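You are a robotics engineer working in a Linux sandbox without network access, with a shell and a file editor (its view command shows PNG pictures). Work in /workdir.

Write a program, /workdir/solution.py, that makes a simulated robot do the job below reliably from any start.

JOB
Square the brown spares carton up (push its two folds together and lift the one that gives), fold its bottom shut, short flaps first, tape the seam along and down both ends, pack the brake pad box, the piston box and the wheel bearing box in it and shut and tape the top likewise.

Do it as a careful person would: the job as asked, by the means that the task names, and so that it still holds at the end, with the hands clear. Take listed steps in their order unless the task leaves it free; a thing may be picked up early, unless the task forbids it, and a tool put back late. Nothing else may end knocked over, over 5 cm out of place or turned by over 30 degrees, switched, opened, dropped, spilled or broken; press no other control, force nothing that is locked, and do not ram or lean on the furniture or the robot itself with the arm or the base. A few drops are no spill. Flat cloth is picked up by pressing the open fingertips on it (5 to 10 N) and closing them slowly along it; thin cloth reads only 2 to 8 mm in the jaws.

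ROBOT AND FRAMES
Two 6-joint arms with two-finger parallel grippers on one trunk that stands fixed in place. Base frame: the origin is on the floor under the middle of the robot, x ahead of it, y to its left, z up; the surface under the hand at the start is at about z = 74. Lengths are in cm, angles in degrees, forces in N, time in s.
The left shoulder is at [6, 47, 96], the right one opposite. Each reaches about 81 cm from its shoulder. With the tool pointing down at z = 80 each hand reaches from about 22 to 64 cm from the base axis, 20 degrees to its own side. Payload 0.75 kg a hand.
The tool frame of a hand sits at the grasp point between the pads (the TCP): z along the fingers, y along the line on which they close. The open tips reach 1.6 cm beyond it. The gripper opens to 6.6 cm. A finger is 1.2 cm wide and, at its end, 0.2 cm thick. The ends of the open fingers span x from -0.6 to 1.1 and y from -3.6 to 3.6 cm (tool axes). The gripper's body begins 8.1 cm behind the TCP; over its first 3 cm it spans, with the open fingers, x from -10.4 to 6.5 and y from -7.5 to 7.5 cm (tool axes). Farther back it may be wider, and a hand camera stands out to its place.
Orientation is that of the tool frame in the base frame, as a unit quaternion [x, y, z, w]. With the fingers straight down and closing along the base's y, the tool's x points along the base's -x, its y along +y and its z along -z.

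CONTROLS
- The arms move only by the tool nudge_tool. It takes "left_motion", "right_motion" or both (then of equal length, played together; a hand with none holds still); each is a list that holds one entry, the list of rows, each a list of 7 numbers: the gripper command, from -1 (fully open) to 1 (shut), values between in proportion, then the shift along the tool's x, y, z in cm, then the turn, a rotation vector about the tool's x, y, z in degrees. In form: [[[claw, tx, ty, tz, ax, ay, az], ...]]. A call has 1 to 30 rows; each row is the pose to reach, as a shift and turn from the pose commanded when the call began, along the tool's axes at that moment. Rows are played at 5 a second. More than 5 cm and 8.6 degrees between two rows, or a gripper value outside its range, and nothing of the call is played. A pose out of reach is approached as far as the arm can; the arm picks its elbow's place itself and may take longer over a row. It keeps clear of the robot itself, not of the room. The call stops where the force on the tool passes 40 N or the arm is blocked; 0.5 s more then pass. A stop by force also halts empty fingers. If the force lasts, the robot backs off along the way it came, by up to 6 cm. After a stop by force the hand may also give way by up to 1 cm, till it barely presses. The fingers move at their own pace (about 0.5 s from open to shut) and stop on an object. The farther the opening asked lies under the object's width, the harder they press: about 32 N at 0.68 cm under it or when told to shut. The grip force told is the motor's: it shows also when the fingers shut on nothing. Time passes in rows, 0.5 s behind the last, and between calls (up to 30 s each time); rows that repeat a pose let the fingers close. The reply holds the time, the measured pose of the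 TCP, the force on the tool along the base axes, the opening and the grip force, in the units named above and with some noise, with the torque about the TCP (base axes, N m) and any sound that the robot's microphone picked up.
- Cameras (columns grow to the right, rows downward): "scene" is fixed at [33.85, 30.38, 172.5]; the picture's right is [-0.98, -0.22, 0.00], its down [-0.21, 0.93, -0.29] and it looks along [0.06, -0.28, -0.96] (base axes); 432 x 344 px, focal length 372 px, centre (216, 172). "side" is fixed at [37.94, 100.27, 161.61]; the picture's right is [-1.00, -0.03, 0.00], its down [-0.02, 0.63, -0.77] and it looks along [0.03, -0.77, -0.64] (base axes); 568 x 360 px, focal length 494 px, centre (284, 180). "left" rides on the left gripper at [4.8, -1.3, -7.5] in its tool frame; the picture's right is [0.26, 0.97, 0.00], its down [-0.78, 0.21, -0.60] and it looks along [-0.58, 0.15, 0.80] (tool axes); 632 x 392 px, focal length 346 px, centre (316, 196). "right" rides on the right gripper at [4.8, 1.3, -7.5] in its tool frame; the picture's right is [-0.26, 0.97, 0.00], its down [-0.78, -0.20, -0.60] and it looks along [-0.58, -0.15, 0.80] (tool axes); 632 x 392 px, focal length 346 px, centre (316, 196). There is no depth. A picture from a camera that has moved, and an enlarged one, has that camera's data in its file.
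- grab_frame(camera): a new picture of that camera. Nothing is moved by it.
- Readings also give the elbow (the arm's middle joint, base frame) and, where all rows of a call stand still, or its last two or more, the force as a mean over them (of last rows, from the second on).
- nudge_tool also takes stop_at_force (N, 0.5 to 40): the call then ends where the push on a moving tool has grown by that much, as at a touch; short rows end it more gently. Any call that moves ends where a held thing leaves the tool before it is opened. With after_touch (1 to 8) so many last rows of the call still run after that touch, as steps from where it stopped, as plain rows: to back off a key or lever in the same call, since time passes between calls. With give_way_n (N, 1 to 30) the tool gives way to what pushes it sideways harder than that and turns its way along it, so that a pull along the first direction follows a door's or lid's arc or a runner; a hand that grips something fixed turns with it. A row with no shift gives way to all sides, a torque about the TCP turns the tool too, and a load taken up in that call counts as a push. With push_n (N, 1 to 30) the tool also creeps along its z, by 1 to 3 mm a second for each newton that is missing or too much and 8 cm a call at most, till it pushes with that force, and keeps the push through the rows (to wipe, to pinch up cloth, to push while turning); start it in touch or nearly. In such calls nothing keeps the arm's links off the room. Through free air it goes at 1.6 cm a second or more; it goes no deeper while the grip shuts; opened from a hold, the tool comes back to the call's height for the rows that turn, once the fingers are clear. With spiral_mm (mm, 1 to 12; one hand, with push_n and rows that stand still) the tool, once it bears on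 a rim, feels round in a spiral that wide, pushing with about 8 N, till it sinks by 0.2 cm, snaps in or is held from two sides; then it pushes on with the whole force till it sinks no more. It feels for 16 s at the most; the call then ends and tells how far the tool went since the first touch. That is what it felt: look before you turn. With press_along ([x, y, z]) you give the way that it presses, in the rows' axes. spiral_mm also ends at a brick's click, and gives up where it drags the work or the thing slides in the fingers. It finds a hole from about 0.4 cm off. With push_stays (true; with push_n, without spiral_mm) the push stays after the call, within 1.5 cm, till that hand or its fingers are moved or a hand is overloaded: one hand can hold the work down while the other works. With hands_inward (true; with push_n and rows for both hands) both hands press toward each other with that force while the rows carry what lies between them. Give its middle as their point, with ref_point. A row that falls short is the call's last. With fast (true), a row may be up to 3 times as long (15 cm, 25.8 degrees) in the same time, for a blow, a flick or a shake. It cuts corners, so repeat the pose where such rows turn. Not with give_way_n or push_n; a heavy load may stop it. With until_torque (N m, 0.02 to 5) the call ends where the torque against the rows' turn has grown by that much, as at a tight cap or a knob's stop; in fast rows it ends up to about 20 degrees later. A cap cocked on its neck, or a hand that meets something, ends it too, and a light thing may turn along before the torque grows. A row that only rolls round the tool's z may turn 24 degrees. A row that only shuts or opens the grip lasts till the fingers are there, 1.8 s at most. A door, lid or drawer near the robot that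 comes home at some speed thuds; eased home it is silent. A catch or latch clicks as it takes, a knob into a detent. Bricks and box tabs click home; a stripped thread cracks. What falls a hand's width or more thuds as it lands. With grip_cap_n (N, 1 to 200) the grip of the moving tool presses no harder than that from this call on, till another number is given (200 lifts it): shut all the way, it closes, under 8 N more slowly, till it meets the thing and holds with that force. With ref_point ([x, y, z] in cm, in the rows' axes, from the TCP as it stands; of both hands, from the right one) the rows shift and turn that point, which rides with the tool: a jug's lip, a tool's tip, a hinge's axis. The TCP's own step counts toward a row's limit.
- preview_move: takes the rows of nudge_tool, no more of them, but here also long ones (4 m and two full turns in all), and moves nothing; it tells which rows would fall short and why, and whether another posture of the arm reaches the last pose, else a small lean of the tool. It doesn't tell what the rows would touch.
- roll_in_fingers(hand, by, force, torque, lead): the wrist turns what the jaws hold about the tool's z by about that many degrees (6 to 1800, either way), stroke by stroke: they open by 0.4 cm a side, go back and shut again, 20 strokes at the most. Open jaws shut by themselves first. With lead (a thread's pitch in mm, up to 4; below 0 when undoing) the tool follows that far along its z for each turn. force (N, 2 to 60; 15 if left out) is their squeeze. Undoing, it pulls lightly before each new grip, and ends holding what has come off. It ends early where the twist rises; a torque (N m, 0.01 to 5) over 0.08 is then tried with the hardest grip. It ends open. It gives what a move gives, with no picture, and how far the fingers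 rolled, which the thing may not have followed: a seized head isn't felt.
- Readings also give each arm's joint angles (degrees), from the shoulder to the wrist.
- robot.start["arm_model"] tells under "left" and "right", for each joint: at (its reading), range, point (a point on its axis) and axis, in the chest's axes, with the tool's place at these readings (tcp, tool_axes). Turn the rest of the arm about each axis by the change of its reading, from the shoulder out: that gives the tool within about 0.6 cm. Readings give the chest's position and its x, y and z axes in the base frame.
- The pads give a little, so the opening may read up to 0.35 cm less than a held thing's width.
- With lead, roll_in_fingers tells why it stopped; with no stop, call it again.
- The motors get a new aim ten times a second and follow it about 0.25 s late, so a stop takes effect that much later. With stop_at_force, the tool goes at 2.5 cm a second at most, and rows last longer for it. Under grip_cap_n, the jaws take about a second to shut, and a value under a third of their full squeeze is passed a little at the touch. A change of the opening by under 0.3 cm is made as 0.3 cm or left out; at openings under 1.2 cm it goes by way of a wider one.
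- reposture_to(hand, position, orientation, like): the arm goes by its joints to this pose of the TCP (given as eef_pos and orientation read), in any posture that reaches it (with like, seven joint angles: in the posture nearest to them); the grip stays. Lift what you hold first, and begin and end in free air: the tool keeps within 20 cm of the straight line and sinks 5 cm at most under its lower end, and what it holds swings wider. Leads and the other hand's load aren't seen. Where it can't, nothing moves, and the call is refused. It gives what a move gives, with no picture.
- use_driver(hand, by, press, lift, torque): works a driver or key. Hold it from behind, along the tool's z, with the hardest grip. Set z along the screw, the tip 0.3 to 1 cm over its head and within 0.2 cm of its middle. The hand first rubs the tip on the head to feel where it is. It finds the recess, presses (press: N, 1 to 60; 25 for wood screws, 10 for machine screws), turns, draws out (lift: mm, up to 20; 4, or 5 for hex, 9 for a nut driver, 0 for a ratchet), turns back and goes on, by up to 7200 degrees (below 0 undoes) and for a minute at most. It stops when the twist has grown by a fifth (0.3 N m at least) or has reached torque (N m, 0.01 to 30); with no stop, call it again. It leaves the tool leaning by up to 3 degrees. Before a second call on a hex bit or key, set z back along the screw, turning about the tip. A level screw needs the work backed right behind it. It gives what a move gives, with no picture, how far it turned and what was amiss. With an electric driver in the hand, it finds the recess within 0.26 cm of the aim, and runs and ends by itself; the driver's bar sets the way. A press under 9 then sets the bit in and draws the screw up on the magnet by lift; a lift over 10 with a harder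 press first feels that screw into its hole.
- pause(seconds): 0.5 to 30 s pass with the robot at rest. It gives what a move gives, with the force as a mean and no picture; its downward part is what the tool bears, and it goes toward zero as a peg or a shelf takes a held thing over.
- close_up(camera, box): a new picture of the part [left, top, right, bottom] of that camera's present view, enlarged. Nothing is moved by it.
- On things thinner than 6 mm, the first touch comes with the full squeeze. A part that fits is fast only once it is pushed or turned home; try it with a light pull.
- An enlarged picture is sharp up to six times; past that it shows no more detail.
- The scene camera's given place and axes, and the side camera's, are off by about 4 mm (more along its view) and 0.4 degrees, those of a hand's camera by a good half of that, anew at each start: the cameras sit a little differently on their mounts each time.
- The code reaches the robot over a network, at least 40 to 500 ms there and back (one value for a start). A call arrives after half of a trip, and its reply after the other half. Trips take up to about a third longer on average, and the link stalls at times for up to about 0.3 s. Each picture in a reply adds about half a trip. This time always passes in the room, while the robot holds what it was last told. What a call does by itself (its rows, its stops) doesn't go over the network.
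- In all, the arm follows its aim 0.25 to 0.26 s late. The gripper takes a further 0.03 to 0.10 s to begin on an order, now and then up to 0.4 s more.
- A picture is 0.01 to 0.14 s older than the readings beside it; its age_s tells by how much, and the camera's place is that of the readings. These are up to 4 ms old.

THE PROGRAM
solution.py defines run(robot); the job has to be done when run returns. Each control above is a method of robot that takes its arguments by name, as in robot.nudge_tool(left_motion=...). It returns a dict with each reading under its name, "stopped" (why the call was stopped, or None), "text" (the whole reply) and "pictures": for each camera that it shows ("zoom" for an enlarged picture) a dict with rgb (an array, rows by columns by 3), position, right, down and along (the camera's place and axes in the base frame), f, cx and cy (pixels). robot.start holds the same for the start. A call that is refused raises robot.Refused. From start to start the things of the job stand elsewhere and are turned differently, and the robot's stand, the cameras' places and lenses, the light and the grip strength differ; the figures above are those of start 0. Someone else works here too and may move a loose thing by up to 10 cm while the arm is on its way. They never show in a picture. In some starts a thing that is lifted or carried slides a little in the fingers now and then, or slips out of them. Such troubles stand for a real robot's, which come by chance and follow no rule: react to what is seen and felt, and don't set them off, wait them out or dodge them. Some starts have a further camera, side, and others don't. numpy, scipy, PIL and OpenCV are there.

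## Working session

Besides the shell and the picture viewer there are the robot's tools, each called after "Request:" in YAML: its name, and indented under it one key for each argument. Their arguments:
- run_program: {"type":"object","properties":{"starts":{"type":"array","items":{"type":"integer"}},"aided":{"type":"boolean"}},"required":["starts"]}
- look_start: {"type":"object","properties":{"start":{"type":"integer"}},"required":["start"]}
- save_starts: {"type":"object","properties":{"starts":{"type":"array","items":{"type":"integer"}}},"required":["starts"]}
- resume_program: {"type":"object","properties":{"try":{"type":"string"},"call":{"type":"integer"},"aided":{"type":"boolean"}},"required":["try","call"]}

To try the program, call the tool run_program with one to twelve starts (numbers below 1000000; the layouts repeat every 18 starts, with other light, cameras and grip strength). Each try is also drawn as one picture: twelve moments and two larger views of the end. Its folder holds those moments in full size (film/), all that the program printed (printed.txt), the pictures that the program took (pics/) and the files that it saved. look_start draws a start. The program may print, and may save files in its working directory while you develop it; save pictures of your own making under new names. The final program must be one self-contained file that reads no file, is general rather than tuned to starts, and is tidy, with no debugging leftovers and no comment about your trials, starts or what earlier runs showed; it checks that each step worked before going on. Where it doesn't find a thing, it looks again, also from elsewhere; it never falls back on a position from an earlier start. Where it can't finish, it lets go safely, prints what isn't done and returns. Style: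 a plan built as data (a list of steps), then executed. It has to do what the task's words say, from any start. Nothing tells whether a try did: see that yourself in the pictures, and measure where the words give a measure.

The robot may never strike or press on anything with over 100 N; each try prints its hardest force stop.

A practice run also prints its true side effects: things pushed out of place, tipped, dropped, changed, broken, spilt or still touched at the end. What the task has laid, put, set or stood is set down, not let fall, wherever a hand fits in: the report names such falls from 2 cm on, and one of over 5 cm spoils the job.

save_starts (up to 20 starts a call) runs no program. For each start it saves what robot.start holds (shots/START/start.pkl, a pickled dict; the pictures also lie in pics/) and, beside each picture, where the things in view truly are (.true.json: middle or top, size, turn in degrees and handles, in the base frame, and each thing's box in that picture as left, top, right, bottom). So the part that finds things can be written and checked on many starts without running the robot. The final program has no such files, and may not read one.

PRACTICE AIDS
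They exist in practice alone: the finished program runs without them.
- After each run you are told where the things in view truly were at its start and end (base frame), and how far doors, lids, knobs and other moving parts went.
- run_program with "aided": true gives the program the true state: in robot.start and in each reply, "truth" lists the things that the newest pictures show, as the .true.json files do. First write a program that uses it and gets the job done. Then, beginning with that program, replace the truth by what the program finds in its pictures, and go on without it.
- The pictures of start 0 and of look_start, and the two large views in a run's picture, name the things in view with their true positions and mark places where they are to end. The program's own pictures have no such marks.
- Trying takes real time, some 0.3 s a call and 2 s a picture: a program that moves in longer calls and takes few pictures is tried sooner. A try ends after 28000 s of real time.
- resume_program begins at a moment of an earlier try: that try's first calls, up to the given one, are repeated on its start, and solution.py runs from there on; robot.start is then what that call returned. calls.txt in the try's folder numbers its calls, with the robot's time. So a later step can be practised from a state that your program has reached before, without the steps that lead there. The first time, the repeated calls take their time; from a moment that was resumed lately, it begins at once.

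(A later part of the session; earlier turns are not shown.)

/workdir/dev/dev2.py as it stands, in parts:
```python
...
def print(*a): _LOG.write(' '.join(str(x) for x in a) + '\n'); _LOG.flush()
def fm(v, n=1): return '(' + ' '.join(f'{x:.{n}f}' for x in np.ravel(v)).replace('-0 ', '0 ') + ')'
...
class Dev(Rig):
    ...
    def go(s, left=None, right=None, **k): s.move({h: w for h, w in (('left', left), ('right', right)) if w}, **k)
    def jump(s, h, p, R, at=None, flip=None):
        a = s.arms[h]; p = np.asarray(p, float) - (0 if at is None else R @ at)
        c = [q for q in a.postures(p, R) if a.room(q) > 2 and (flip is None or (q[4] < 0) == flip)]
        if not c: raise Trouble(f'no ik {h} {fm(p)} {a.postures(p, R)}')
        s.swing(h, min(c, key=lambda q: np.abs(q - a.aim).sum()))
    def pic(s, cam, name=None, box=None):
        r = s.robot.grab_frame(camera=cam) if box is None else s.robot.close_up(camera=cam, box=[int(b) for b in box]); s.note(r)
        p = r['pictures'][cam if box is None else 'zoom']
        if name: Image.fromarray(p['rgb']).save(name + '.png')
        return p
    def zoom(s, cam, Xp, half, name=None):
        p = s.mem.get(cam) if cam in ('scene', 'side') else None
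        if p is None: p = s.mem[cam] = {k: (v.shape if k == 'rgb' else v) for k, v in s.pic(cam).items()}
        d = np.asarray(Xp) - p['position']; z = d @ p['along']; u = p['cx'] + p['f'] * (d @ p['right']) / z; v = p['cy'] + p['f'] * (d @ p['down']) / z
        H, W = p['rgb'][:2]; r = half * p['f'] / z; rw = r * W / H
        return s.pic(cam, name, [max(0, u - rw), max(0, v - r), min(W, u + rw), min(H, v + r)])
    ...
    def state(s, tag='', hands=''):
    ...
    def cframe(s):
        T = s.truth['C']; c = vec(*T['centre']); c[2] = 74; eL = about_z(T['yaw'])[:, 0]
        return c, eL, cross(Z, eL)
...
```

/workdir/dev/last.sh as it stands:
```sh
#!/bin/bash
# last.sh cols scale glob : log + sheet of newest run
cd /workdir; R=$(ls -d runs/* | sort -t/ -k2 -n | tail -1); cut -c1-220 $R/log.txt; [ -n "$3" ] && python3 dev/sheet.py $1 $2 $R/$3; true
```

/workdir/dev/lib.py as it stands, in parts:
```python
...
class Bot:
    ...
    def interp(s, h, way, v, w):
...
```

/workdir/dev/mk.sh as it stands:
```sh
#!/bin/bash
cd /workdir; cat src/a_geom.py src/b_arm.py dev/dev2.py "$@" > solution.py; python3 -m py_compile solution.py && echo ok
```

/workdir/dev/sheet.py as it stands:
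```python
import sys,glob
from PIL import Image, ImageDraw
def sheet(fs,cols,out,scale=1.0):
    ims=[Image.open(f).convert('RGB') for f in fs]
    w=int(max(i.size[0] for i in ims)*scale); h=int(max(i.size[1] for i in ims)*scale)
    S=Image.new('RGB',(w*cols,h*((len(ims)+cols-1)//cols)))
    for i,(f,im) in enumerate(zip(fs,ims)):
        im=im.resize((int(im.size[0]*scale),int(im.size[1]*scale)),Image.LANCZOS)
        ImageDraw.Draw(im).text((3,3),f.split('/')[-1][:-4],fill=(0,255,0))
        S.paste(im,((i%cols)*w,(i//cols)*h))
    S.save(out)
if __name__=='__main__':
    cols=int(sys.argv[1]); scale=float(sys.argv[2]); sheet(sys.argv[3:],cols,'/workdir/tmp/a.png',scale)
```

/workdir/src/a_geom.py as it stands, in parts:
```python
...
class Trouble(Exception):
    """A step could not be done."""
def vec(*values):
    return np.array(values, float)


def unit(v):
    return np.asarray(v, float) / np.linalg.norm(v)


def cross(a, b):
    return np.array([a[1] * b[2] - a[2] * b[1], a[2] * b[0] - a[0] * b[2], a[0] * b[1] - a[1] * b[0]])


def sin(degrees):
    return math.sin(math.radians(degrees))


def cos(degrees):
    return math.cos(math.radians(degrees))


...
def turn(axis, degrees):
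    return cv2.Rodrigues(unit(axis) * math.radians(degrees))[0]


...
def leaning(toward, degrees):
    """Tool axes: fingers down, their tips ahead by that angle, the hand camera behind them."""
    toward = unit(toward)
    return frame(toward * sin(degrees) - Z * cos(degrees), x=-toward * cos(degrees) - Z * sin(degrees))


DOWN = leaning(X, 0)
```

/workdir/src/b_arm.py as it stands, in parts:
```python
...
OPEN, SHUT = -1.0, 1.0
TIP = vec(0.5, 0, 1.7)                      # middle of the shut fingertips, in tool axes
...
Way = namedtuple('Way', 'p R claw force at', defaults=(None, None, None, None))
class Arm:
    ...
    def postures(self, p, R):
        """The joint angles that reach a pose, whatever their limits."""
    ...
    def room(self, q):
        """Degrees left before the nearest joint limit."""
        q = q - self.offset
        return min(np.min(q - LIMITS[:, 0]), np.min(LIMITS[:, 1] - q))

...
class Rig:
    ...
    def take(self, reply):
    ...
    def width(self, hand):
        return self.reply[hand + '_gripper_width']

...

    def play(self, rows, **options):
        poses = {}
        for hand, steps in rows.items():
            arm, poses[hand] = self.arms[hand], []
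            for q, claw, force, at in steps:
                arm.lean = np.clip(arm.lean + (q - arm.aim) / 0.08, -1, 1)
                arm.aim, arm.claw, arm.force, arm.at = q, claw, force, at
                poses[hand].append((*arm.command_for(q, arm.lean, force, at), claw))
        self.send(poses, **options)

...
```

Request:
resume_program:
  try: "028_start0"
  call: 20
  aided: true

```text
start 0: the program ran to its end; ended at 57 s after 15 calls; force stops 0; side effects: spares gun was pushed out of place; spares carton front bottom is still touched; picture: runs/035_start0/film.png
truly, at the start (base frame, cm): brown spares carton middle [44.7, -6.8, 74.2], turned -95.0 degrees; brake pad box middle [35.7, 30.8, 75.5], turned -66.0 degrees; brown spares carton inside top [40.2, -6.5, 81.8], turned -95.0 degrees; piston box middle [56.8, 17.9, 76.6], turned -100.0 degrees; wheel bearing box middle [49.8, 30.1, 75.4], turned -20.0 degrees; brown spares carton left bottom flap middle [36.5, -3.1, 74.8], turned to 0.0 degrees (shut 90.0, open 0.0); brown spares carton front bottom flap middle [35.8, -6.1, 74.2], turned to 0.0 degrees (shut 90.0, open 0.0); brown spares carton left wall middle [44.9, -3.8, 74.8], turned to 2.0 degrees (shut 90.0, open 0.0); brown spares carton back bottom flap middle [34.5, -21.0, 75.1], turned to 0.0 degrees (shut 90.0, open 0.0); brown spares carton back wall middle [43.3, -21.8, 75.1], turned to 178.0 degrees (shut 90.0, open 0.0); brown spares carton left top flap middle [53.4, -4.6, 74.8], turned to 0.0 degrees (shut 90.0, open 0.0); brown spares carton front top flap middle [53.5, -7.6, 74.2], turned to 0.0 degrees (shut 90.0, open 0.0); brown spares carton back top flap middle [52.2, -22.6, 75.1], turned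 to 0.0 degrees (shut 90.0, open 0.0); leaflet middle [71.5, -12.5, 87.3], turned -109.0 degrees
truly, at the end (base frame, cm): brown spares carton middle [44.9, -5.8, 74.2], turned -95.0 degrees; brake pad box middle [35.7, 30.8, 75.5], turned -66.0 degrees; brown spares carton inside top [40.5, -5.5, 81.9], turned -95.0 degrees; piston box middle [56.8, 17.9, 76.6], turned -100.0 degrees; wheel bearing box middle [49.8, 30.1, 75.4], turned -20.0 degrees; brown spares carton front bottom flap middle [36.1, -5.1, 74.2], turned to -0.0 degrees (shut 90.0, open 0.0); brown spares carton left bottom flap middle [36.7, -2.1, 74.8], turned to 0.0 degrees (shut 90.0, open 0.0); brown spares carton back wall middle [43.7, -20.8, 75.1], turned to 178.0 degrees (shut 90.0, open 0.0); brown spares carton back bottom flap middle [34.8, -20.0, 75.1], turned to 0.0 degrees (shut 90.0, open 0.0); brown spares carton right top flap middle [51.9, -24.5, 74.4], turned to -0.0 degrees (shut 90.0, open 0.0); brown spares carton left wall middle [45.2, -2.8, 74.8], turned to 2.0 degrees (shut 90.0, open 0.0); brown spares carton back top flap middle [52.6, -21.5, 75.1], turned to 0.0 degrees (shut 90.0, open 0.0); brown spares carton front top flap middle [53.8, -6.6, 74.2], turned to 0.0 degrees (shut 90.0, open 0.0); brown spares carton left top flap middle [53.6, -3.5, 74.8], turned to 0.0 degrees (shut 90.0, open 0.0); red tape gun middle [44.1, -58.2, 76.9], turned 0.0 degrees; leaflet middle [71.5, -12.5, 87.3], turned -109.0 degrees
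truly, parts that move: brown spares carton left bottom flap turns from 90 (shut) to 0 (open) degrees: 0 at the start, 0 to 0 on the way, 0 at the end; brown spares carton front bottom flap turns from 90 (shut) to 0 (open) degrees: 0 at the start, 0 to 0 on the way, -0 at the end; brown spares carton left wall turns from 90 (shut) to 0 (open) degrees: 2 at the start, 2 to 2 on the way, 2 at the end; brown spares carton back bottom flap turns from 90 (shut) to 0 (open) degrees: 0 at the start, 0 to 0 on the way, 0 at the end; brown spares carton back wall turns from 90 (shut) to 0 (open) degrees: 178 at the start, 178 to 178 on the way, 178 at the end; brown spares carton left top flap turns from 90 (shut) to 0 (open) degrees: 0 at the start, 0 to 0 on the way, 0 at the end; brown spares carton front top flap turns from 90 (shut) to 0 (open) degrees: 0 at the start, 0 to 0 on the way, 0 at the end; brown spares carton back top flap turns from 90 (shut) to 0 (open) degrees: 0 at the start, 0 to 0 on the way, 0 at the end
```

```bash
cd /workdir && dev/last.sh 2 0.8 'a*.png'
```

```text
resumed 35.4 35.4
[41.8] air C(44.7 -6.8 74.2) y-95 t0 W(2.0) b(0 0 0 0) t(0 0 0 0) |l(29.9 -7.3 75.9) e(-0.1 0.2 -0.1) F(-1 5 1) |r(42.2 -34.7 76.2) e(-0.1 -0.0 0.2) F(2 0 1)
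[43.6] touch C(44.7 -6.8 74.2) y-95 t0 W(2.0) b(0 0 0 0) t(0 0 0 0) |l(30.0 -7.4 73.7) e(-0.0 0.1 -0.3) F(-2 6 4) |r(42.0 -34.7 73.8) e(-0.3 -0.0 -0.2) F(-3 -1 2)
[45.5] in C(45.0 -6.9 74.2) y-96 t0 W(2.0) b(0 0 0 0) t(0 0 0 0) |l(31.8 -7.8 74.1) e(-0.0 -0.1 -0.1) F(-2 7 3) |r(42.4 -33.4 74.2) e(-0.0 0.1 0.0) F(-4 -2 1)
[46.8] down C(45.0 -6.9 74.2) y-96 t0 W(2.0) b(0 0 0 0) t(0 0 0 0) |l(31.8 -7.7 73.7) e(-0.1 0.0 -0.3) F(-4 6 13)
[48.6] contact C(44.9 -6.1 74.2) y-95 t0 W(2.0) b(0 0 0 0) t(0 0 0 0) |l(31.8 -7.7 73.7) e(-0.0 0.0 -0.3) F(-4 5 13) |r(42.5 -31.6 74.7) e(-0.0 0.6 0.1) F(-4 -1 2)
[49.9] lift6 C(44.9 -5.8 74.2) y-95 t0 W(2.0) b(0 0 0 0) t(0 0 0 0) |l(31.8 -7.7 73.7) e(-0.0 0.0 -0.3) F(-3 5 14) |r(42.3 -31.0 75.6) e(-0.2 1.1 0.2) F(1 1 -4)
[52.5] lift14 C(44.9 -5.8 74.2) y-95 t0 W(2.0) b(0 0 0 0) t(0 0 0 0) |l(31.8 -7.7 73.7) e(-0.0 0.0 -0.3) F(-3 5 13) |r(42.3 -30.7 77.6) e(-0.2 1.0 0.1) F(0 0 -4)
[55.9] lift30 C(44.9 -5.8 74.2) y-95 t0 W(2.0) b(0 0 0 0) t(0 0 0 0) |l(31.8 -7.7 73.7) e(-0.0 0.0 -0.3) F(-4 6 14) |r(42.5 -29.2 81.5) e(-0.2 1.0 0.2) F(-1 1 -4)
```

```bash
cd /workdir; cat > dev/e22.py <<'EOF'
FROM='028_start0'
LEAD=vec(0,0,1.7); TRAIL=vec(1,0,1.7)
def trial(b,aA,aC,F,tag,hA=0):
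    b.zoom('scene',(44,-12,75),25); c,eL,eH=b.cframe(); A=c-10.5*eL; C=c+25.5*eL; B=c+10.5*eL
    RA=leaning(eL,aA); RC=leaning(-eL,aC); zA=sin(aA)-0.25+hA; zC=sin(aC)-0.1
    b.go(left=[Way(A-1.5*eL+(zA+0.2)*Z,RA,SHUT,at=LEAD)],right=[Way(C+1.5*eL+(zC+0.2)*Z,RC,SHUT,at=LEAD)],speed=2)
    def both(f,dz=0,**k): b.go(left=[Way(A+zA*Z,RA,force=-f/8*Z+f*eL,at=LEAD)],right=[Way(C+(zC+dz)*Z-(15-math.sqrt(225-dz*dz))*eL,RC,force=-f*eL,at=LEAD)],**k)
    both(0,speed=0.4); b.state('contact','lr')
    for k in range(1,4): both(F*k/3,hold=1)
    b.state('push','lr')
    both(F,0.8,speed=0.2,hold=1); b.zoom('scene',c,25); b.state('lift1','lr')
    both(F,1.8,speed=0.25,hold=1); b.zoom('side',c+7*eL,16,tag); b.state('lift2','lr')
    if b.truth['C left wall']['now']>4: raise Trouble('opened')
    both(F,0,speed=0.4); both(F/2,hold=1); both(0)
    b.go(left=[Way(A-2*eL+Z,RA,at=LEAD)],right=[Way(C+2*eL+Z,RC,at=LEAD)],speed=1)
def main(b):
    b.jump('left',vec(44,8,86),leaning(-Y,20),flip=False); b.jump('right',vec(42,-36,86),leaning(Y,15),flip=False)
    trial(b,22,15,10,'a0')
    trial(b,22,15,14,'a1')
    trial(b,22,15,17,'a2')
EOF
dev/mk.sh dev/e22.py
```

```text
ok
```

Request:
resume_program:
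  try: "028_start0"
  call: 20
  aided: true

```text
start 0: the program ran to its end; ended at 54 s after 13 calls; force stops 0; side effects: spares gun was pushed out of place; spares carton is still touched; spares carton right is still touched; spares carton back is still touched; spares carton left is still touched; picture: runs/036_start0/film.png
truly, at the start (base frame, cm): brown spares carton middle [44.7, -6.8, 74.2], turned -95.0 degrees; brake pad box middle [35.7, 30.8, 75.5], turned -66.0 degrees; brown spares carton inside top [40.2, -6.5, 81.8], turned -95.0 degrees; piston box middle [56.8, 17.9, 76.6], turned -100.0 degrees; wheel bearing box middle [49.8, 30.1, 75.4], turned -20.0 degrees; brown spares carton left bottom flap middle [36.5, -3.1, 74.8], turned to 0.0 degrees (shut 90.0, open 0.0); brown spares carton front bottom flap middle [35.8, -6.1, 74.2], turned to 0.0 degrees (shut 90.0, open 0.0); brown spares carton left wall middle [44.9, -3.8, 74.8], turned to 2.0 degrees (shut 90.0, open 0.0); brown spares carton back bottom flap middle [34.5, -21.0, 75.1], turned to 0.0 degrees (shut 90.0, open 0.0); brown spares carton back wall middle [43.3, -21.8, 75.1], turned to 178.0 degrees (shut 90.0, open 0.0); brown spares carton left top flap middle [53.4, -4.6, 74.8], turned to 0.0 degrees (shut 90.0, open 0.0); brown spares carton front top flap middle [53.5, -7.6, 74.2], turned to 0.0 degrees (shut 90.0, open 0.0); brown spares carton back top flap middle [52.2, -22.6, 75.1], turned to 0.0 degrees (shut 90.0, open 0.0); leaflet middle [71.5, -12.5, 87.3], turned -109.0 degrees
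truly, at the end (base frame, cm): brown spares carton middle [44.7, -6.9, 74.2], turned -96.0 degrees; brake pad box middle [35.7, 30.8, 75.5], turned -66.0 degrees; brown spares carton inside top [40.3, -6.5, 81.9], turned -96.0 degrees; piston box middle [56.8, 17.9, 76.6], turned -100.0 degrees; wheel bearing box middle [49.8, 30.1, 75.4], turned -20.0 degrees; brown spares carton left wall middle [45.0, -3.8, 75.7], turned to 8.2 degrees (shut 90.0, open 0.0); brown spares carton right wall middle [43.0, -24.7, 75.2], turned to 8.2 degrees (shut 90.0, open 0.0); brown spares carton back wall middle [43.3, -21.6, 76.7], turned to 171.8 degrees (shut 90.0, open 0.0); brown spares carton left bottom flap middle [36.6, -3.0, 75.7], turned to 0.0 degrees (shut 90.0, open 0.0); brown spares carton left top flap middle [53.5, -4.6, 75.7], turned to 0.0 degrees (shut 90.0, open 0.0); brown spares carton right bottom flap middle [34.6, -23.9, 75.2], turned to -0.0 degrees (shut 90.0, open 0.0); brown spares carton right top flap middle [51.5, -25.5, 75.2], turned to -0.0 degrees (shut 90.0, open 0.0); brown spares carton back bottom flap middle [34.5, -20.8, 76.7], turned to 0.0 degrees (shut 90.0, open 0.0); brown spares carton back top flap middle [52.2, -22.5, 76.7], turned to 0.0 degrees (shut 90.0, open 0.0); brown spares carton front bottom flap middle [35.9, -6.0, 74.2], turned to -0.0 degrees (shut 90.0, open 0.0); brown spares carton front top flap middle [53.6, -7.7, 74.2], turned to -0.0 degrees (shut 90.0, open 0.0)
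truly, parts that move: brown spares carton left bottom flap turns from 90 (shut) to 0 (open) degrees: 0 at the start, 0 to 0 on the way, 0 at the end; brown spares carton front bottom flap turns from 90 (shut) to 0 (open) degrees: 0 at the start, 0 to 0 on the way, -0 at the end; brown spares carton left wall turns from 90 (shut) to 0 (open) degrees: 2 at the start, 2 to 8.2 on the way, 8.2 at the end; brown spares carton back bottom flap turns from 90 (shut) to 0 (open) degrees: 0 at the start, 0 to 0 on the way, 0 at the end; brown spares carton back wall turns from 90 (shut) to 0 (open) degrees: 178 at the start, 171.8 to 178 on the way, 171.8 at the end; brown spares carton left top flap turns from 90 (shut) to 0 (open) degrees: 0 at the start, 0 to 0 on the way, 0 at the end; brown spares carton front top flap turns from 90 (shut) to 0 (open) degrees: 0 at the start, 0 to 0 on the way, -0 at the end; brown spares carton back top flap turns from 90 (shut) to 0 (open) degrees: 0 at the start, 0 to 0 on the way, 0 at the end
```

```bash
cd /workdir && dev/last.sh 2 0.8 'a*.png'
```

```text
resumed 35.4 35.4
[44.8] contact C(44.7 -6.8 74.2) y-95 t0 W(2.0) b(0 0 0 0) t(0 0 0 0) |l(45.8 3.8 74.1) e(0.2 0.1 -0.0) F(-4 6 2) |r(42.6 -32.5 74.2) e(0.1 -0.2 0.0) F(-3 -3 2)
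[48.8] push C(44.7 -6.8 74.2) y-96 t0 W(2.0) b(0 0 0 0) t(0 0 0 0) |l(46.0 3.7 74.1) e(0.4 0.1 -0.0) F(3 10 5) |r(42.8 -32.5 74.2) e(0.3 -0.3 0.0) F(-2 -15 2)
[50.9] lift1 C(44.7 -6.8 74.2) y-96 t0 W(4.1) b(0 0 0 0) t(0 0 0 0) |l(46.0 3.7 74.1) e(0.4 0.1 -0.0) F(3 12 6) |r(42.8 -32.4 75.0) e(0.3 -0.2 0.1) F(-1 -12 -5)
[53.6] lift2 C(44.7 -6.9 74.2) y-96 t0 W(8.2) b(0 0 0 0) t(0 0 0 0) |l(46.0 3.7 74.1) e(0.4 0.1 -0.0) F(3 11 5) |r(42.8 -32.3 76.1) e(0.3 -0.2 0.1) F(-2 -11 -5)
TROUBLE opened , line 441, 
```

```bash
cd /workdir; tail -2 runs/036_start0/calls.txt; cat > dev/e23.py <<'EOF'
FROM='036_start0'
LEAD=vec(0,0,1.7); TRAIL=vec(1,0,1.7)
def main(b):
    b.zoom('scene',(44,-12,80),25); c,eL,eH=b.cframe(); A=c-10.5*eL; B=c+10.5*eL
    def ways(th,f):
        aA=np.interp(th,[20,90],[22,50]); aC=np.interp(th,[20,90,140],[15,30,45])
        return Way(A+(sin(aA)-0.25)*Z-0.3*sin(th)*eL,leaning(eL,aA),force=-1*Z+f*eL,at=LEAD),Way(B+15*(cos(th)*eL+sin(th)*Z)+0.35*sin(th)*eL-np.interp(th,[10,90,130],[0.35,1.2,0.8])*Z,leaning(-eL,aC),force=-f*eL,at=LEAD)
    def arc(ths,fs,**k):
        w=[ways(t,f) for t,f in zip(ths,fs)]; b.go(left=[x[0] for x in w],right=[x[1] for x in w],**k)
    def look(tag): b.zoom('side',c+8*Z,18,tag); b.state(tag,'lr')
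    arc([12,16,22,30,40],[8,6,5,4,3],speed=0.8); look('a40')
    arc([50,60,70,80,90],[2,2,1,1,0],speed=1.5); look('a90')
    for back in (80,65,50):
        l,r=ways(back,0); b.go(right=[r],speed=1.5); look(f'b{back}')
    b.take(b.robot.pause(seconds=10)); look('b99')
EOF
dev/mk.sh dev/e23.py
```

```text
32 53.6 s nudge_tool
33 54.0 s close_up
ok
```

Request:
resume_program:
  try: "036_start0"
  call: 32
  aided: true

```text
start 0: the program ran to its end; ended at 80 s after 13 calls; force stops 0; side effects: spares gun was pushed out of place; spares carton is still touched; spares carton left is still touched; picture: runs/037_start0/film.png
truly, at the start (base frame, cm): brown spares carton middle [44.7, -6.8, 74.2], turned -95.0 degrees; brake pad box middle [35.7, 30.8, 75.5], turned -66.0 degrees; brown spares carton inside top [40.2, -6.5, 81.8], turned -95.0 degrees; piston box middle [56.8, 17.9, 76.6], turned -100.0 degrees; wheel bearing box middle [49.8, 30.1, 75.4], turned -20.0 degrees; brown spares carton left bottom flap middle [36.5, -3.1, 74.8], turned to 0.0 degrees (shut 90.0, open 0.0); brown spares carton front bottom flap middle [35.8, -6.1, 74.2], turned to 0.0 degrees (shut 90.0, open 0.0); brown spares carton left wall middle [44.9, -3.8, 74.8], turned to 2.0 degrees (shut 90.0, open 0.0); brown spares carton back bottom flap middle [34.5, -21.0, 75.1], turned to 0.0 degrees (shut 90.0, open 0.0); brown spares carton back wall middle [43.3, -21.8, 75.1], turned to 178.0 degrees (shut 90.0, open 0.0); brown spares carton left top flap middle [53.4, -4.6, 74.8], turned to 0.0 degrees (shut 90.0, open 0.0); brown spares carton front top flap middle [53.5, -7.6, 74.2], turned to 0.0 degrees (shut 90.0, open 0.0); brown spares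 carton back top flap middle [52.2, -22.6, 75.1], turned to 0.0 degrees (shut 90.0, open 0.0); leaflet middle [71.5, -12.5, 87.3], turned -109.0 degrees
truly, at the end (base frame, cm): brown spares carton middle [44.7, -6.1, 74.4], turned -98.0 degrees; brake pad box middle [35.7, 30.8, 75.5], turned -66.0 degrees; brown spares carton inside top [40.3, -5.7, 82.1], turned -98.0 degrees; piston box middle [56.8, 17.9, 76.6], turned -100.0 degrees; wheel bearing box middle [49.8, 30.1, 75.4], turned -20.0 degrees; brown spares carton left wall middle [45.2, -2.0, 78.9], turned to 31.8 degrees (shut 90.0, open 0.0); brown spares carton right wall middle [42.4, -23.0, 78.0], turned to 31.8 degrees (shut 90.0, open 0.0); brown spares carton back wall middle [43.0, -18.9, 82.4], turned to 148.2 degrees (shut 90.0, open 0.0); brown spares carton left bottom flap middle [36.8, -0.9, 78.9], turned to 0.0 degrees (shut 90.0, open 0.0); brown spares carton left top flap middle [53.7, -3.1, 78.9], turned to 0.0 degrees (shut 90.0, open 0.0); brown spares carton right top flap middle [50.9, -24.1, 78.0], turned to -0.0 degrees (shut 90.0, open 0.0); brown spares carton right bottom flap middle [34.0, -21.9, 78.0], turned to -0.0 degrees (shut 90.0, open 0.0); brown spares carton back top flap middle [51.8, -20.1, 82.4], turned to 0.0 degrees (shut 90.0, open 0.0); brown spares carton back bottom flap middle [34.2, -17.7, 82.4], turned to 0.0 degrees (shut 90.0, open 0.0); brown spares carton front bottom flap middle [35.9, -4.9, 74.4], turned to 0.0 degrees (shut 90.0, open 0.0); brown spares carton front top flap middle [53.5, -7.2, 74.4], turned to 0.0 degrees (shut 90.0, open 0.0)
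truly, parts that move: brown spares carton left bottom flap turns from 90 (shut) to 0 (open) degrees: 0 at the start, 0 to 0 on the way, 0 at the end; brown spares carton front bottom flap turns from 90 (shut) to 0 (open) degrees: 0 at the start, 0 to 0 on the way, 0 at the end; brown spares carton left wall turns from 90 (shut) to 0 (open) degrees: 2 at the start, 2 to 87 on the way, 31.8 at the end; brown spares carton back bottom flap turns from 90 (shut) to 0 (open) degrees: 0 at the start, 0 to 0 on the way, 0 at the end; brown spares carton back wall turns from 90 (shut) to 0 (open) degrees: 178 at the start, 93 to 178 on the way, 148.2 at the end; brown spares carton left top flap turns from 90 (shut) to 0 (open) degrees: 0 at the start, 0 to 0 on the way, 0 at the end; brown spares carton front top flap turns from 90 (shut) to 0 (open) degrees: 0 at the start, 0 to 0 on the way, 0 at the end; brown spares carton back top flap turns from 90 (shut) to 0 (open) degrees: 0 at the start, 0 to 0 on the way, 0 at the end
```

```bash
cd /workdir && dev/last.sh 3 0.7 '[ab]*.png'
```

```text
resumed 53.6 53.6
[57.7] a40 C(45.3 -5.6 76.3) y-97 t11 W(9.1) b(0 0 0 0) t(0 0 0 0) |l(46.5 4.6 74.2) e(0.7 0.9 -0.0) F(4 5 -2) |r(42.9 -30.2 83.1) e(0.6 -1.3 0.1) F(0 -8 -2)
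[61.2] a90 C(44.9 -6.0 74.5) y-97 t2 W(87.0) b(0 0 0 0) t(0 0 0 0) |l(46.5 4.6 74.5) e(0.6 0.8 0.0) F(1 2 4) |r(44.6 -18.1 89.0) e(1.1 -0.4 1.2) F(-3 -4 12)
[63.2] b80 C(44.8 -6.0 74.5) y-98 t2 W(75.2) b(0 0 0 0) t(0 0 0 0) |l(46.5 4.6 74.5) e(0.6 0.7 0.0) F(0 4 5) |r(44.1 -20.8 88.4) e(0.8 -0.6 0.7) F(5 0 3)
[65.4] b65 C(44.8 -6.0 74.5) y-98 t2 W(60.2) b(0 0 0 0) t(0 0 0 0) |l(46.5 4.6 74.5) e(0.6 0.8 0.0) F(0 3 6) |r(43.1 -24.3 86.8) e(0.2 -0.3 0.1) F(5 1 -2)
[67.6] b50 C(44.8 -5.9 74.4) y-98 t1 W(31.9) b(0 0 0 0) t(0 0 0 0) |l(46.5 4.6 74.5) e(0.6 0.7 0.0) F(0 2 7) |r(42.6 -27.4 84.7) e(-0.0 -0.2 -0.0) F(1 1 2)
[79.1] b99 C(44.7 -6.1 74.4) y-98 t1 W(31.8) b(0 0 0 0) t(0 0 0 0) |l(46.3 4.4 74.5) e(0.5 0.6 0.0) F(1 1 5) |r(42.4 -27.5 84.5) e(-0.2 -0.3 -0.2) F(0 0 1)
```

View /workdir/tmp/a.png

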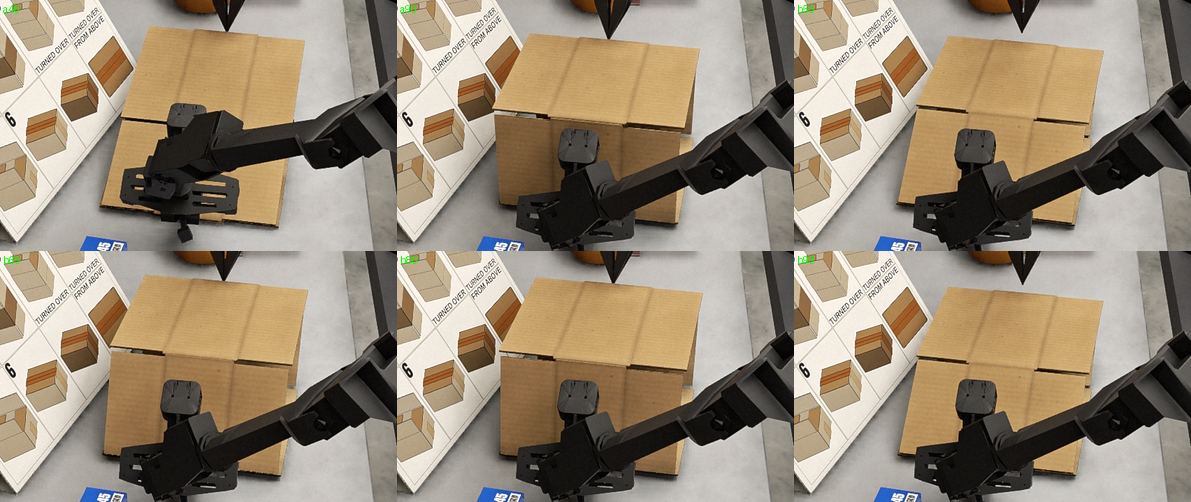

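```bash
cd /workdir
cat > dev/gun.py <<'EOF'
def gunframe(b):
    t=b.truth['red tape gun']; return vec(*t['handles'][0]),vec(*t['centre']),t
def gunrel(b,tag=''):
    H,C,t=gunframe(b); p,R=b.arms['right'].pose
    h=R.T@(H-p); d=R.T@(C-H)
    print(f'  gun {tag} h{fm(h)} piv {math.degrees(math.atan2(d[2],-d[0])):.0f} wob {math.degrees(math.asin(d[1]/np.linalg.norm(d)))-10.25:.1f} yaw{t["yaw"]} tilt{t["tilt"]} z{t["foot_top_z"]} w{b.width("right")} M{b.reply["right_moment"]}')
EOF
cat > dev/e24.py <<'EOF'
def main(b):
    b.jump('left',vec(36,22,98),DOWN); b.jump('right',vec(32,-45,95),leaning(X,30)); b.pic('right')
    H,C,t=gunframe(b); g=H+vec(0.3,0,0.2); R=leaning(X,52); b.ignore.add('red tape gun')
    b.go(right=[Way(g+8*Z,R,-0.5),Way(g,R)],speed=2); b.state('','r')
    b.go(right=[Way(g,R,SHUT)],hold=4); b.pic('right','a0'); gunrel(b,'grip')
    for k,(dz,l) in enumerate([(8,45),(16,30),(23,10),(30,0)]):
        b.go(right=[Way(g+dz*Z+dz/6*X,leaning(X,l))],speed=1.5); b.zoom('side',g+vec(8,0,dz/2),20,f'a{k+1}'); gunrel(b,dz); b.state('','r')
    p=g+30*Z+5*X
    for a in (-30,30,60,0):
        b.go(right=[Way(p,turn(X,a)@DOWN)]); b.zoom('side',g+vec(8,0,20),20); gunrel(b,f'roll{a}')
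    for a in (-20,20,40,0):
        b.go(right=[Way(p,leaning(X,a))]); b.zoom('side',g+vec(8,0,20),20); gunrel(b,f'lean{a}')
    b.pic('right','a5')
EOF
dev/mk.sh dev/gun.py dev/e24.py
```

```text
ok
```

Request:
run_program:
  starts: [0]
  aided: true

```text
start 0: the program ran to its end; ended at 5 s after 3 calls; force stops 0; side effects: none; picture: runs/038_start0/film.png
truly, at the start (base frame, cm): brown spares carton middle [44.7, -6.8, 74.2], turned -95.0 degrees; brake pad box middle [35.7, 30.8, 75.5], turned -66.0 degrees; brown spares carton inside top [40.2, -6.5, 81.8], turned -95.0 degrees; piston box middle [56.8, 17.9, 76.6], turned -100.0 degrees; wheel bearing box middle [49.8, 30.1, 75.4], turned -20.0 degrees; brown spares carton left bottom flap middle [36.5, -3.1, 74.8], turned to 0.0 degrees (shut 90.0, open 0.0); brown spares carton front bottom flap middle [35.8, -6.1, 74.2], turned to 0.0 degrees (shut 90.0, open 0.0); brown spares carton left wall middle [44.9, -3.8, 74.8], turned to 2.0 degrees (shut 90.0, open 0.0); brown spares carton back bottom flap middle [34.5, -21.0, 75.1], turned to 0.0 degrees (shut 90.0, open 0.0); brown spares carton back wall middle [43.3, -21.8, 75.1], turned to 178.0 degrees (shut 90.0, open 0.0); brown spares carton left top flap middle [53.4, -4.6, 74.8], turned to 0.0 degrees (shut 90.0, open 0.0); brown spares carton front top flap middle [53.5, -7.6, 74.2], turned to 0.0 degrees (shut 90.0, open 0.0); brown spares carton back top flap middle [52.2, -22.6, 75.1], turned to 0.0 degrees (shut 90.0, open 0.0); leaflet middle [71.5, -12.5, 87.3], turned -109.0 degrees
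truly, at the end (base frame, cm): brown spares carton middle [44.7, -6.8, 74.2], turned -95.0 degrees; brake pad box middle [35.7, 30.8, 75.5], turned -66.0 degrees; brown spares carton inside top [40.2, -6.5, 81.8], turned -95.0 degrees; piston box middle [56.8, 17.9, 76.6], turned -100.0 degrees; wheel bearing box middle [49.8, 30.1, 75.4], turned -20.0 degrees; red tape gun middle [44.4, -43.5, 76.9], turned 0.0 degrees; brown spares carton back bottom flap middle [34.5, -21.0, 75.1], turned to 0.0 degrees (shut 90.0, open 0.0); brown spares carton back wall middle [43.3, -21.8, 75.1], turned to 178.0 degrees (shut 90.0, open 0.0); brown spares carton left bottom flap middle [36.5, -3.1, 74.8], turned to 0.0 degrees (shut 90.0, open 0.0); brown spares carton right top flap middle [51.5, -25.5, 74.4], turned to -0.0 degrees (shut 90.0, open 0.0); brown spares carton left wall middle [44.9, -3.8, 74.8], turned to 2.0 degrees (shut 90.0, open 0.0); brown spares carton back top flap middle [52.2, -22.6, 75.1], turned to 0.0 degrees (shut 90.0, open 0.0); brown spares carton front bottom flap middle [35.8, -6.1, 74.2], turned to 0.0 degrees (shut 90.0, open 0.0); brown spares carton left top flap middle [53.4, -4.6, 74.8], turned to 0.0 degrees (shut 90.0, open 0.0); brown spares carton front top flap middle [53.5, -7.6, 74.2], turned to 0.0 degrees (shut 90.0, open 0.0)
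truly, parts that move: brown spares carton left bottom flap turns from 90 (shut) to 0 (open) degrees: 0 at the start, 0 to 0 on the way, 0 at the end; brown spares carton front bottom flap turns from 90 (shut) to 0 (open) degrees: 0 at the start, 0 to 0 on the way, 0 at the end; brown spares carton left wall turns from 90 (shut) to 0 (open) degrees: 2 at the start, 2 to 2 on the way, 2 at the end; brown spares carton back bottom flap turns from 90 (shut) to 0 (open) degrees: 0 at the start, 0 to 0 on the way, 0 at the end; brown spares carton back wall turns from 90 (shut) to 0 (open) degrees: 178 at the start, 178 to 178 on the way, 178 at the end; brown spares carton left top flap turns from 90 (shut) to 0 (open) degrees: 0 at the start, 0 to 0 on the way, 0 at the end; brown spares carton front top flap turns from 90 (shut) to 0 (open) degrees: 0 at the start, 0 to 0 on the way, 0 at the end; brown spares carton back top flap turns from 90 (shut) to 0 (open) degrees: 0 at the start, 0 to 0 on the way, 0 at the end
```

```bash
cd /workdir && dev/last.sh 3 0.7 'a*.png'
```

```text
TROUBLE the right arm cannot reach [ 35. -45.  85.] , line 433, Traceback (most recent call last):
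  File "/workdir/dev/sheet.py", line 13, in <module>
    cols=int(sys.argv[1]); scale=float(sys.argv[2]); sheet(sys.argv[3:],cols,'/workdir/tmp/a.png',scale)
                                                     ~~~~~^^^^^^^^^^^^^^^^^^^^^^^^^^^^^^^^^^^^^^^^^^^^^^
  File "/workdir/dev/sheet.py", line 4, in sheet
    ims=[Image.open(f).convert('RGB') for f in fs]
         ~~~~~~~~~~^^^
    fp = builtins.open(filename, "rb")
FileNotFoundError: [Errno 2] No such file or directory: 'runs/038_start0/a*.png'
```

```bash
cd /workdir && python3 - <<'EOF'
s=open('src/b_arm.py').read()
s=s.replace('''    def play(self, rows, **options):
        poses = {}''','''    def glide(self, hand, q, step=4.0):
        """Turns the joints evenly to q, which is safe where the wrist passes through straight."""
        arm = self.arms[hand]
        count = max(1, math.ceil(np.abs(q - arm.aim).max() / step))
        self.play({hand: [(arm.aim + k / count * (q - arm.aim), arm.claw, np.zeros(3), np.zeros(3))
                          for k in range(1, count + 1)]})

    def play(self, rows, **options):
        poses = {}''')
open('src/b_arm.py','w').write(s)
s=open('dev/dev2.py').read()
s=s.replace('''    def pic(s, cam''','''    def ik(s, h, p, R, at=None):
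        a = s.arms[h]; p = np.asarray(p, float) - (0 if at is None else R @ at)
        c = [q for q in a.postures(p, R) if a.room(q) > 2]
        if not c: raise Trouble(f'no ik {h} {fm(p)} {a.postures(p, R)}')
        return min(c, key=lambda q: np.abs(q - a.aim).sum())
    def pic(s, cam''')
open('dev/dev2.py','w').write(s)
EOF
cat > dev/last.sh <<'EOF'
#!/bin/bash
# last.sh cols scale glob : log + sheet of newest run
cd /workdir; R=$(ls -d runs/* | sort -t/ -k2 -n | tail -1); cut -c1-220 $R/log.txt; [ -n "$3" ] && ls $R/$3 >/dev/null 2>&1 && python3 dev/sheet.py $1 $2 $R/$3; true
EOF
cat > dev/e24.py <<'EOF'
def main(b):
    b.jump('left',vec(36,22,98),DOWN); b.jump('right',vec(32,-45,95),leaning(X,30)); b.pic('right')
    H,C,t=gunframe(b); g=H+vec(0.3,0,0.2); R=leaning(X,52); b.ignore.add('red tape gun')
    b.glide('right',b.ik('right',g+5*Z,R)); b.state('','r'); print(b.arms['right'].aim,b.arms['right'].joints)
    b.go(right=[Way(g,R,-0.5)],speed=1.5); b.state('','r')
    b.go(right=[Way(g,R,SHUT)],hold=4); b.pic('right','a0'); gunrel(b,'grip')
    for k,(dz,l) in enumerate([(8,45),(16,30),(23,10),(30,0)]):
        b.glide('right',b.ik('right',g+dz*Z+dz/6*X,leaning(X,l)),3); b.zoom('side',g+vec(8,0,dz/2),20,f'a{k+1}'); gunrel(b,dz); b.state('','r')
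    p=g+30*Z+5*X
    for a in (-30,30,60,0):
        b.go(right=[Way(p,turn(X,a)@DOWN)]); b.zoom('side',g+vec(8,0,20),20); gunrel(b,f'roll{a}')
    for a in (-15,15,30,0):
        b.go(right=[Way(p,leaning(X,a))]); b.zoom('side',g+vec(8,0,20),20); gunrel(b,f'lean{a}')
    b.pic('right','a5')
EOF
dev/mk.sh dev/gun.py dev/e24.py
```

```text
ok
```

Request:
run_program:
  starts: [0]
  aided: true

```text
start 0: the program ran to its end; ended at 54 s after 33 calls; force stops 0; side effects: spares gun is still touched; picture: runs/039_start0/film.png
truly, at the start (base frame, cm): brown spares carton middle [44.7, -6.8, 74.2], turned -95.0 degrees; brake pad box middle [35.7, 30.8, 75.5], turned -66.0 degrees; brown spares carton inside top [40.2, -6.5, 81.8], turned -95.0 degrees; piston box middle [56.8, 17.9, 76.6], turned -100.0 degrees; wheel bearing box middle [49.8, 30.1, 75.4], turned -20.0 degrees; brown spares carton left bottom flap middle [36.5, -3.1, 74.8], turned to 0.0 degrees (shut 90.0, open 0.0); brown spares carton front bottom flap middle [35.8, -6.1, 74.2], turned to 0.0 degrees (shut 90.0, open 0.0); brown spares carton left wall middle [44.9, -3.8, 74.8], turned to 2.0 degrees (shut 90.0, open 0.0); brown spares carton back bottom flap middle [34.5, -21.0, 75.1], turned to 0.0 degrees (shut 90.0, open 0.0); brown spares carton back wall middle [43.3, -21.8, 75.1], turned to 178.0 degrees (shut 90.0, open 0.0); brown spares carton left top flap middle [53.4, -4.6, 74.8], turned to 0.0 degrees (shut 90.0, open 0.0); brown spares carton front top flap middle [53.5, -7.6, 74.2], turned to 0.0 degrees (shut 90.0, open 0.0); brown spares carton back top flap middle [52.2, -22.6, 75.1], turned to 0.0 degrees (shut 90.0, open 0.0); leaflet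 middle [71.5, -12.5, 87.3], turned -109.0 degrees
truly, at the end (base frame, cm): brown spares carton middle [44.7, -6.8, 74.2], turned -95.0 degrees; brake pad box middle [35.7, 30.8, 75.5], turned -66.0 degrees; brown spares carton inside top [40.2, -6.5, 81.8], turned -95.0 degrees; piston box middle [56.8, 17.9, 76.6], turned -100.0 degrees; wheel bearing box middle [49.8, 30.1, 75.4], turned -20.0 degrees; red tape gun middle [39.5, -43.6, 96.8], turned -178.0 degrees; brown spares carton left bottom flap middle [36.5, -3.1, 74.8], turned to 0.0 degrees (shut 90.0, open 0.0); brown spares carton left wall middle [44.9, -3.8, 74.8], turned to 2.0 degrees (shut 90.0, open 0.0); brown spares carton front bottom flap middle [35.8, -6.1, 74.2], turned to 0.0 degrees (shut 90.0, open 0.0); brown spares carton left top flap middle [53.4, -4.6, 74.8], turned to 0.0 degrees (shut 90.0, open 0.0); brown spares carton back wall middle [43.3, -21.8, 75.1], turned to 178.0 degrees (shut 90.0, open 0.0); brown spares carton right top flap middle [51.5, -25.5, 74.4], turned to -0.0 degrees (shut 90.0, open 0.0); brown spares carton back bottom flap middle [34.5, -21.0, 75.1], turned to 0.0 degrees (shut 90.0, open 0.0); brown spares carton back top flap middle [52.2, -22.6, 75.1], turned to 0.0 degrees (shut 90.0, open 0.0); brown spares carton front top flap middle [53.5, -7.6, 74.2], turned to 0.0 degrees (shut 90.0, open 0.0)
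truly, parts that move: brown spares carton left bottom flap turns from 90 (shut) to 0 (open) degrees: 0 at the start, 0 to 0 on the way, 0 at the end; brown spares carton front bottom flap turns from 90 (shut) to 0 (open) degrees: 0 at the start, 0 to 0 on the way, 0 at the end; brown spares carton left wall turns from 90 (shut) to 0 (open) degrees: 2 at the start, 2 to 2 on the way, 2 at the end; brown spares carton back bottom flap turns from 90 (shut) to 0 (open) degrees: 0 at the start, 0 to 0 on the way, 0 at the end; brown spares carton back wall turns from 90 (shut) to 0 (open) degrees: 178 at the start, 178 to 178 on the way, 178 at the end; brown spares carton left top flap turns from 90 (shut) to 0 (open) degrees: 0 at the start, 0 to 0 on the way, 0 at the end; brown spares carton front top flap turns from 90 (shut) to 0 (open) degrees: 0 at the start, 0 to 0 on the way, 0 at the end; brown spares carton back top flap turns from 90 (shut) to 0 (open) degrees: 0 at the start, 0 to 0 on the way, 0 at the end
```

```bash
cd /workdir && dev/last.sh 3 0.7 'a*.png'
```

```text
[9.9]  C(44.7 -6.8 74.2) y-95 t0 W(2.0) b(0 nan 0 0) t(0 0 0 0) |r(35.2 -45.2 82.1) e(-0.1 -0.0 0.0) F(2 0 4)
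[ 10.53  10.21 166.14  11.1  -48.41  -0.89] [ 10.53   9.86 166.18  11.32 -47.84  -1.03]
[11.7]  C(44.7 -6.8 74.2) y-95 t0 W(2.0) b(0 nan 0 0) t(0 0 0 0) |r(35.2 -45.2 77.1) e(-0.1 -0.0 -0.0) F(0 -1 3)
  gun grip h(0.3 0.2 -0.1) piv 52 wob -0.8 yaw-1.0 tilt0 z[74.0, 79.8] w2.18 M[0.02, 0.33, 0.07]
  gun 8 h(0.2 0.1 0.0) piv 64 wob 0.0 yaw-1.0 tilt19 z[73.7, 89.5] w2.18 M[-0.19, -0.01, -0.12]
[18.6]  C(44.7 -6.8 74.2) y-95 t0 W(2.0) b(0 nan 0 0) t(0 0 0 0) |r(36.4 -45.3 84.8) e(-0.2 -0.1 -0.3) F(0 2 -7)
  gun 16 h(0.3 0.1 0.2) piv 71 wob 0.1 yaw0.0 tilt43 z[73.5, 98.6] w2.18 M[0.01, 0.1, 0.07]
[24.2]  C(44.7 -6.8 74.2) y-95 t0 W(2.0) b(0 nan 0 0) t(0 0 0 0) |r(37.7 -45.2 92.7) e(-0.2 -0.0 -0.4) F(2 0 -7)
  gun 23 h(0.4 -0.0 0.5) piv 78 wob -0.4 yaw-1.0 tilt69 z[75.1, 105.9] w2.18 M[-0.13, 0.04, 0.02]
[28.3]  C(44.7 -6.8 74.2) y-95 t0 W(2.0) b(0 nan 0 0) t(0 0 0 0) |r(38.8 -45.2 99.7) e(-0.3 0.0 -0.4) F(-4 0 -6)
  gun 30 h(0.4 -0.0 0.6) piv 78 wob 0.1 yaw0.0 tilt79 z[81.4, 112.7] w2.18 M[-0.1, -0.01, -0.04]
[31.9]  C(44.7 -6.8 74.2) y-95 t0 W(2.0) b(0 nan 0 0) t(0 0 0 0) |r(40.2 -45.3 106.8) e(-0.1 -0.1 -0.3) F(-4 0 -6)
  gun roll-30 h(0.4 -0.1 0.6) piv 78 wob 0.3 yaw-68.0 tilt80 z[80.9, 114.2] w2.18 M[0.26, 0.0, 0.06]
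  gun roll30 h(0.4 0.0 0.5) piv 78 wob -0.1 yaw66.0 tilt80 z[82.5, 115.9] w2.18 M[-0.38, 0.02, -0.02]
  gun roll60 h(0.4 0.0 0.6) piv 78 wob -0.2 yaw76.0 tilt85 z[89.7, 116.6] w2.18 M[-0.61, 0.09, -0.1]
  gun roll0 h(0.4 -0.2 0.5) piv 78 wob -0.5 yaw-5.0 tilt79 z[81.3, 112.7] w2.18 M[-0.05, -0.05, 0.01]
  gun lean-15 h(0.4 -0.1 0.8) piv 78 wob -0.6 yaw-170.0 tilt93 z[81.3, 112.4] w2.18 M[-0.12, -0.11, -0.04]
  gun lean15 h(0.3 -0.0 0.5) piv 78 wob -0.8 yaw-3.0 tilt64 z[82.4, 112.8] w2.18 M[-0.06, 0.31, -0.03]
  gun lean30 h(0.2 -0.1 0.5) piv 92 wob 0.4 yaw-1.0 tilt64 z[82.5, 112.7] w2.18 M[-0.06, 0.4, 0.0]
  gun lean0 h(0.3 -0.1 0.8) piv 92 wob 0.2 yaw-178.0 tilt93 z[81.3, 112.2] w2.18 M[-0.1, -0.09, -0.02]
```

View /workdir/tmp/a.png

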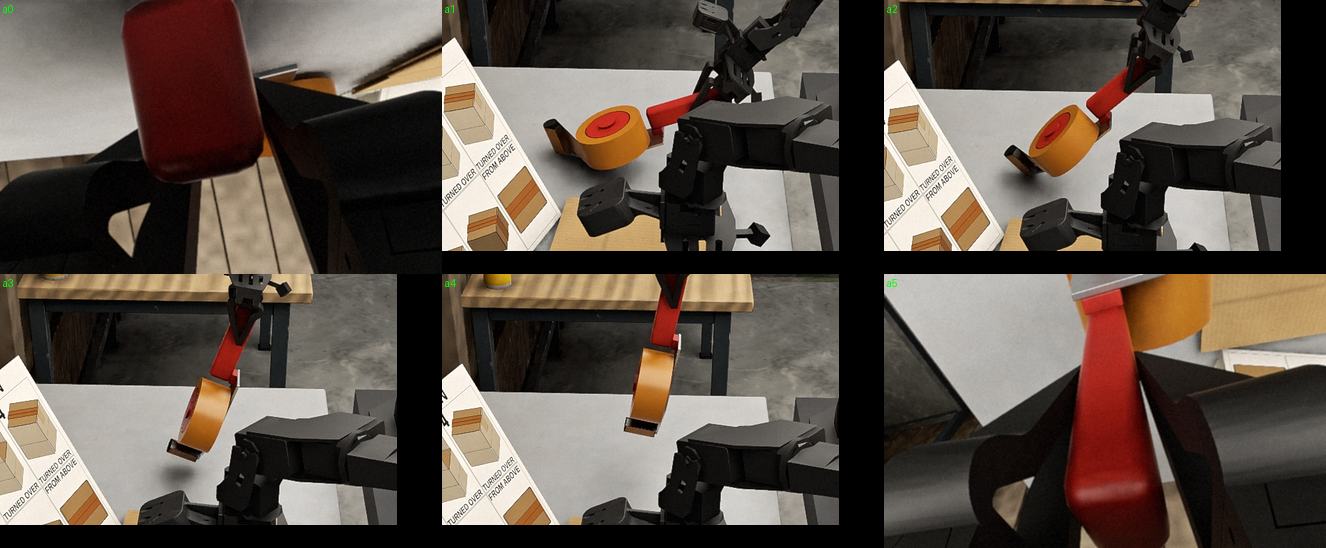

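```bash
cd /workdir
tail -2 runs/039_start0/calls.txt
```

```text
32 53.5 s close_up
33 54.0 s grab_frame
```

```bash
cd /workdir && cat >> dev/gun.py <<'EOF'
def gunmodel(b):
    H,C,t=gunframe(b); p,R=b.arms['right'].pose
    h=R.T@(H-p); d=R.T@(C-H); u=unit(vec(d[0],0,d[2])); h[1]=0
    b.mem['roller']=h+23.75*u-3.55*Y; b.mem['G']=np.column_stack([u,Y,cross(u,Y)]); b.arms['right'].load=(0.4,h+11*u+1.5*Y)
def gunR(b,travel,psi):
    u=-(Z*cos(psi)+travel*sin(psi)); v=-travel*cos(psi)+Z*sin(psi)
    return np.column_stack([u,v,cross(u,v)])@b.mem['G'].T
EOF
cat > dev/e25.py <<'EOF'
FROM='039_start0'
def main(b):
    b.ignore.add('red tape gun'); b.zoom('side',(42,-44,95),20); gunmodel(b); RO=b.mem['roller']; print(RO)
    c,eL,eH=b.cframe(); R=gunR(b,eL,30); P=lambda s,z: c+s*eL+(2.2+z)*Z
    L=c-2*eL-9*eH+1.0*Z; RL=leaning(unit(eL+eH),30)
    b.go(left=[Way(L+8*Z,RL,SHUT,at=TIP),Way(L,RL,force=-8*Z,at=TIP)],right=[Way(P(8,10),R,at=RO),Way(P(8,2),R,at=RO)],speed=2); b.zoom('side',P(8,5),12,'a0'); b.state('air','lr'); gunrel(b)
    b.go(right=[Way(P(8,0),R,force=-4*Z,at=RO)],speed=0.5,hold=3); b.zoom('side',P(8,5),12,'a1'); b.state('press','lr'); gunrel(b)
    for k,s in enumerate((12,18,23)):
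        b.go(right=[Way(P(s,0),R,force=-4*Z,at=RO)],speed=0.7); b.zoom('side',P(s-4,5),12,f'a{k+2}'); b.state(f's{s}','lr'); gunrel(b)
    b.go(right=[Way(P(23,4),R,at=RO)],speed=0.7); b.zoom('side',P(18,5),12,'a5'); b.state('up','lr'); gunrel(b)
EOF
dev/mk.sh dev/gun.py dev/e25.py
```

```text
ok
```

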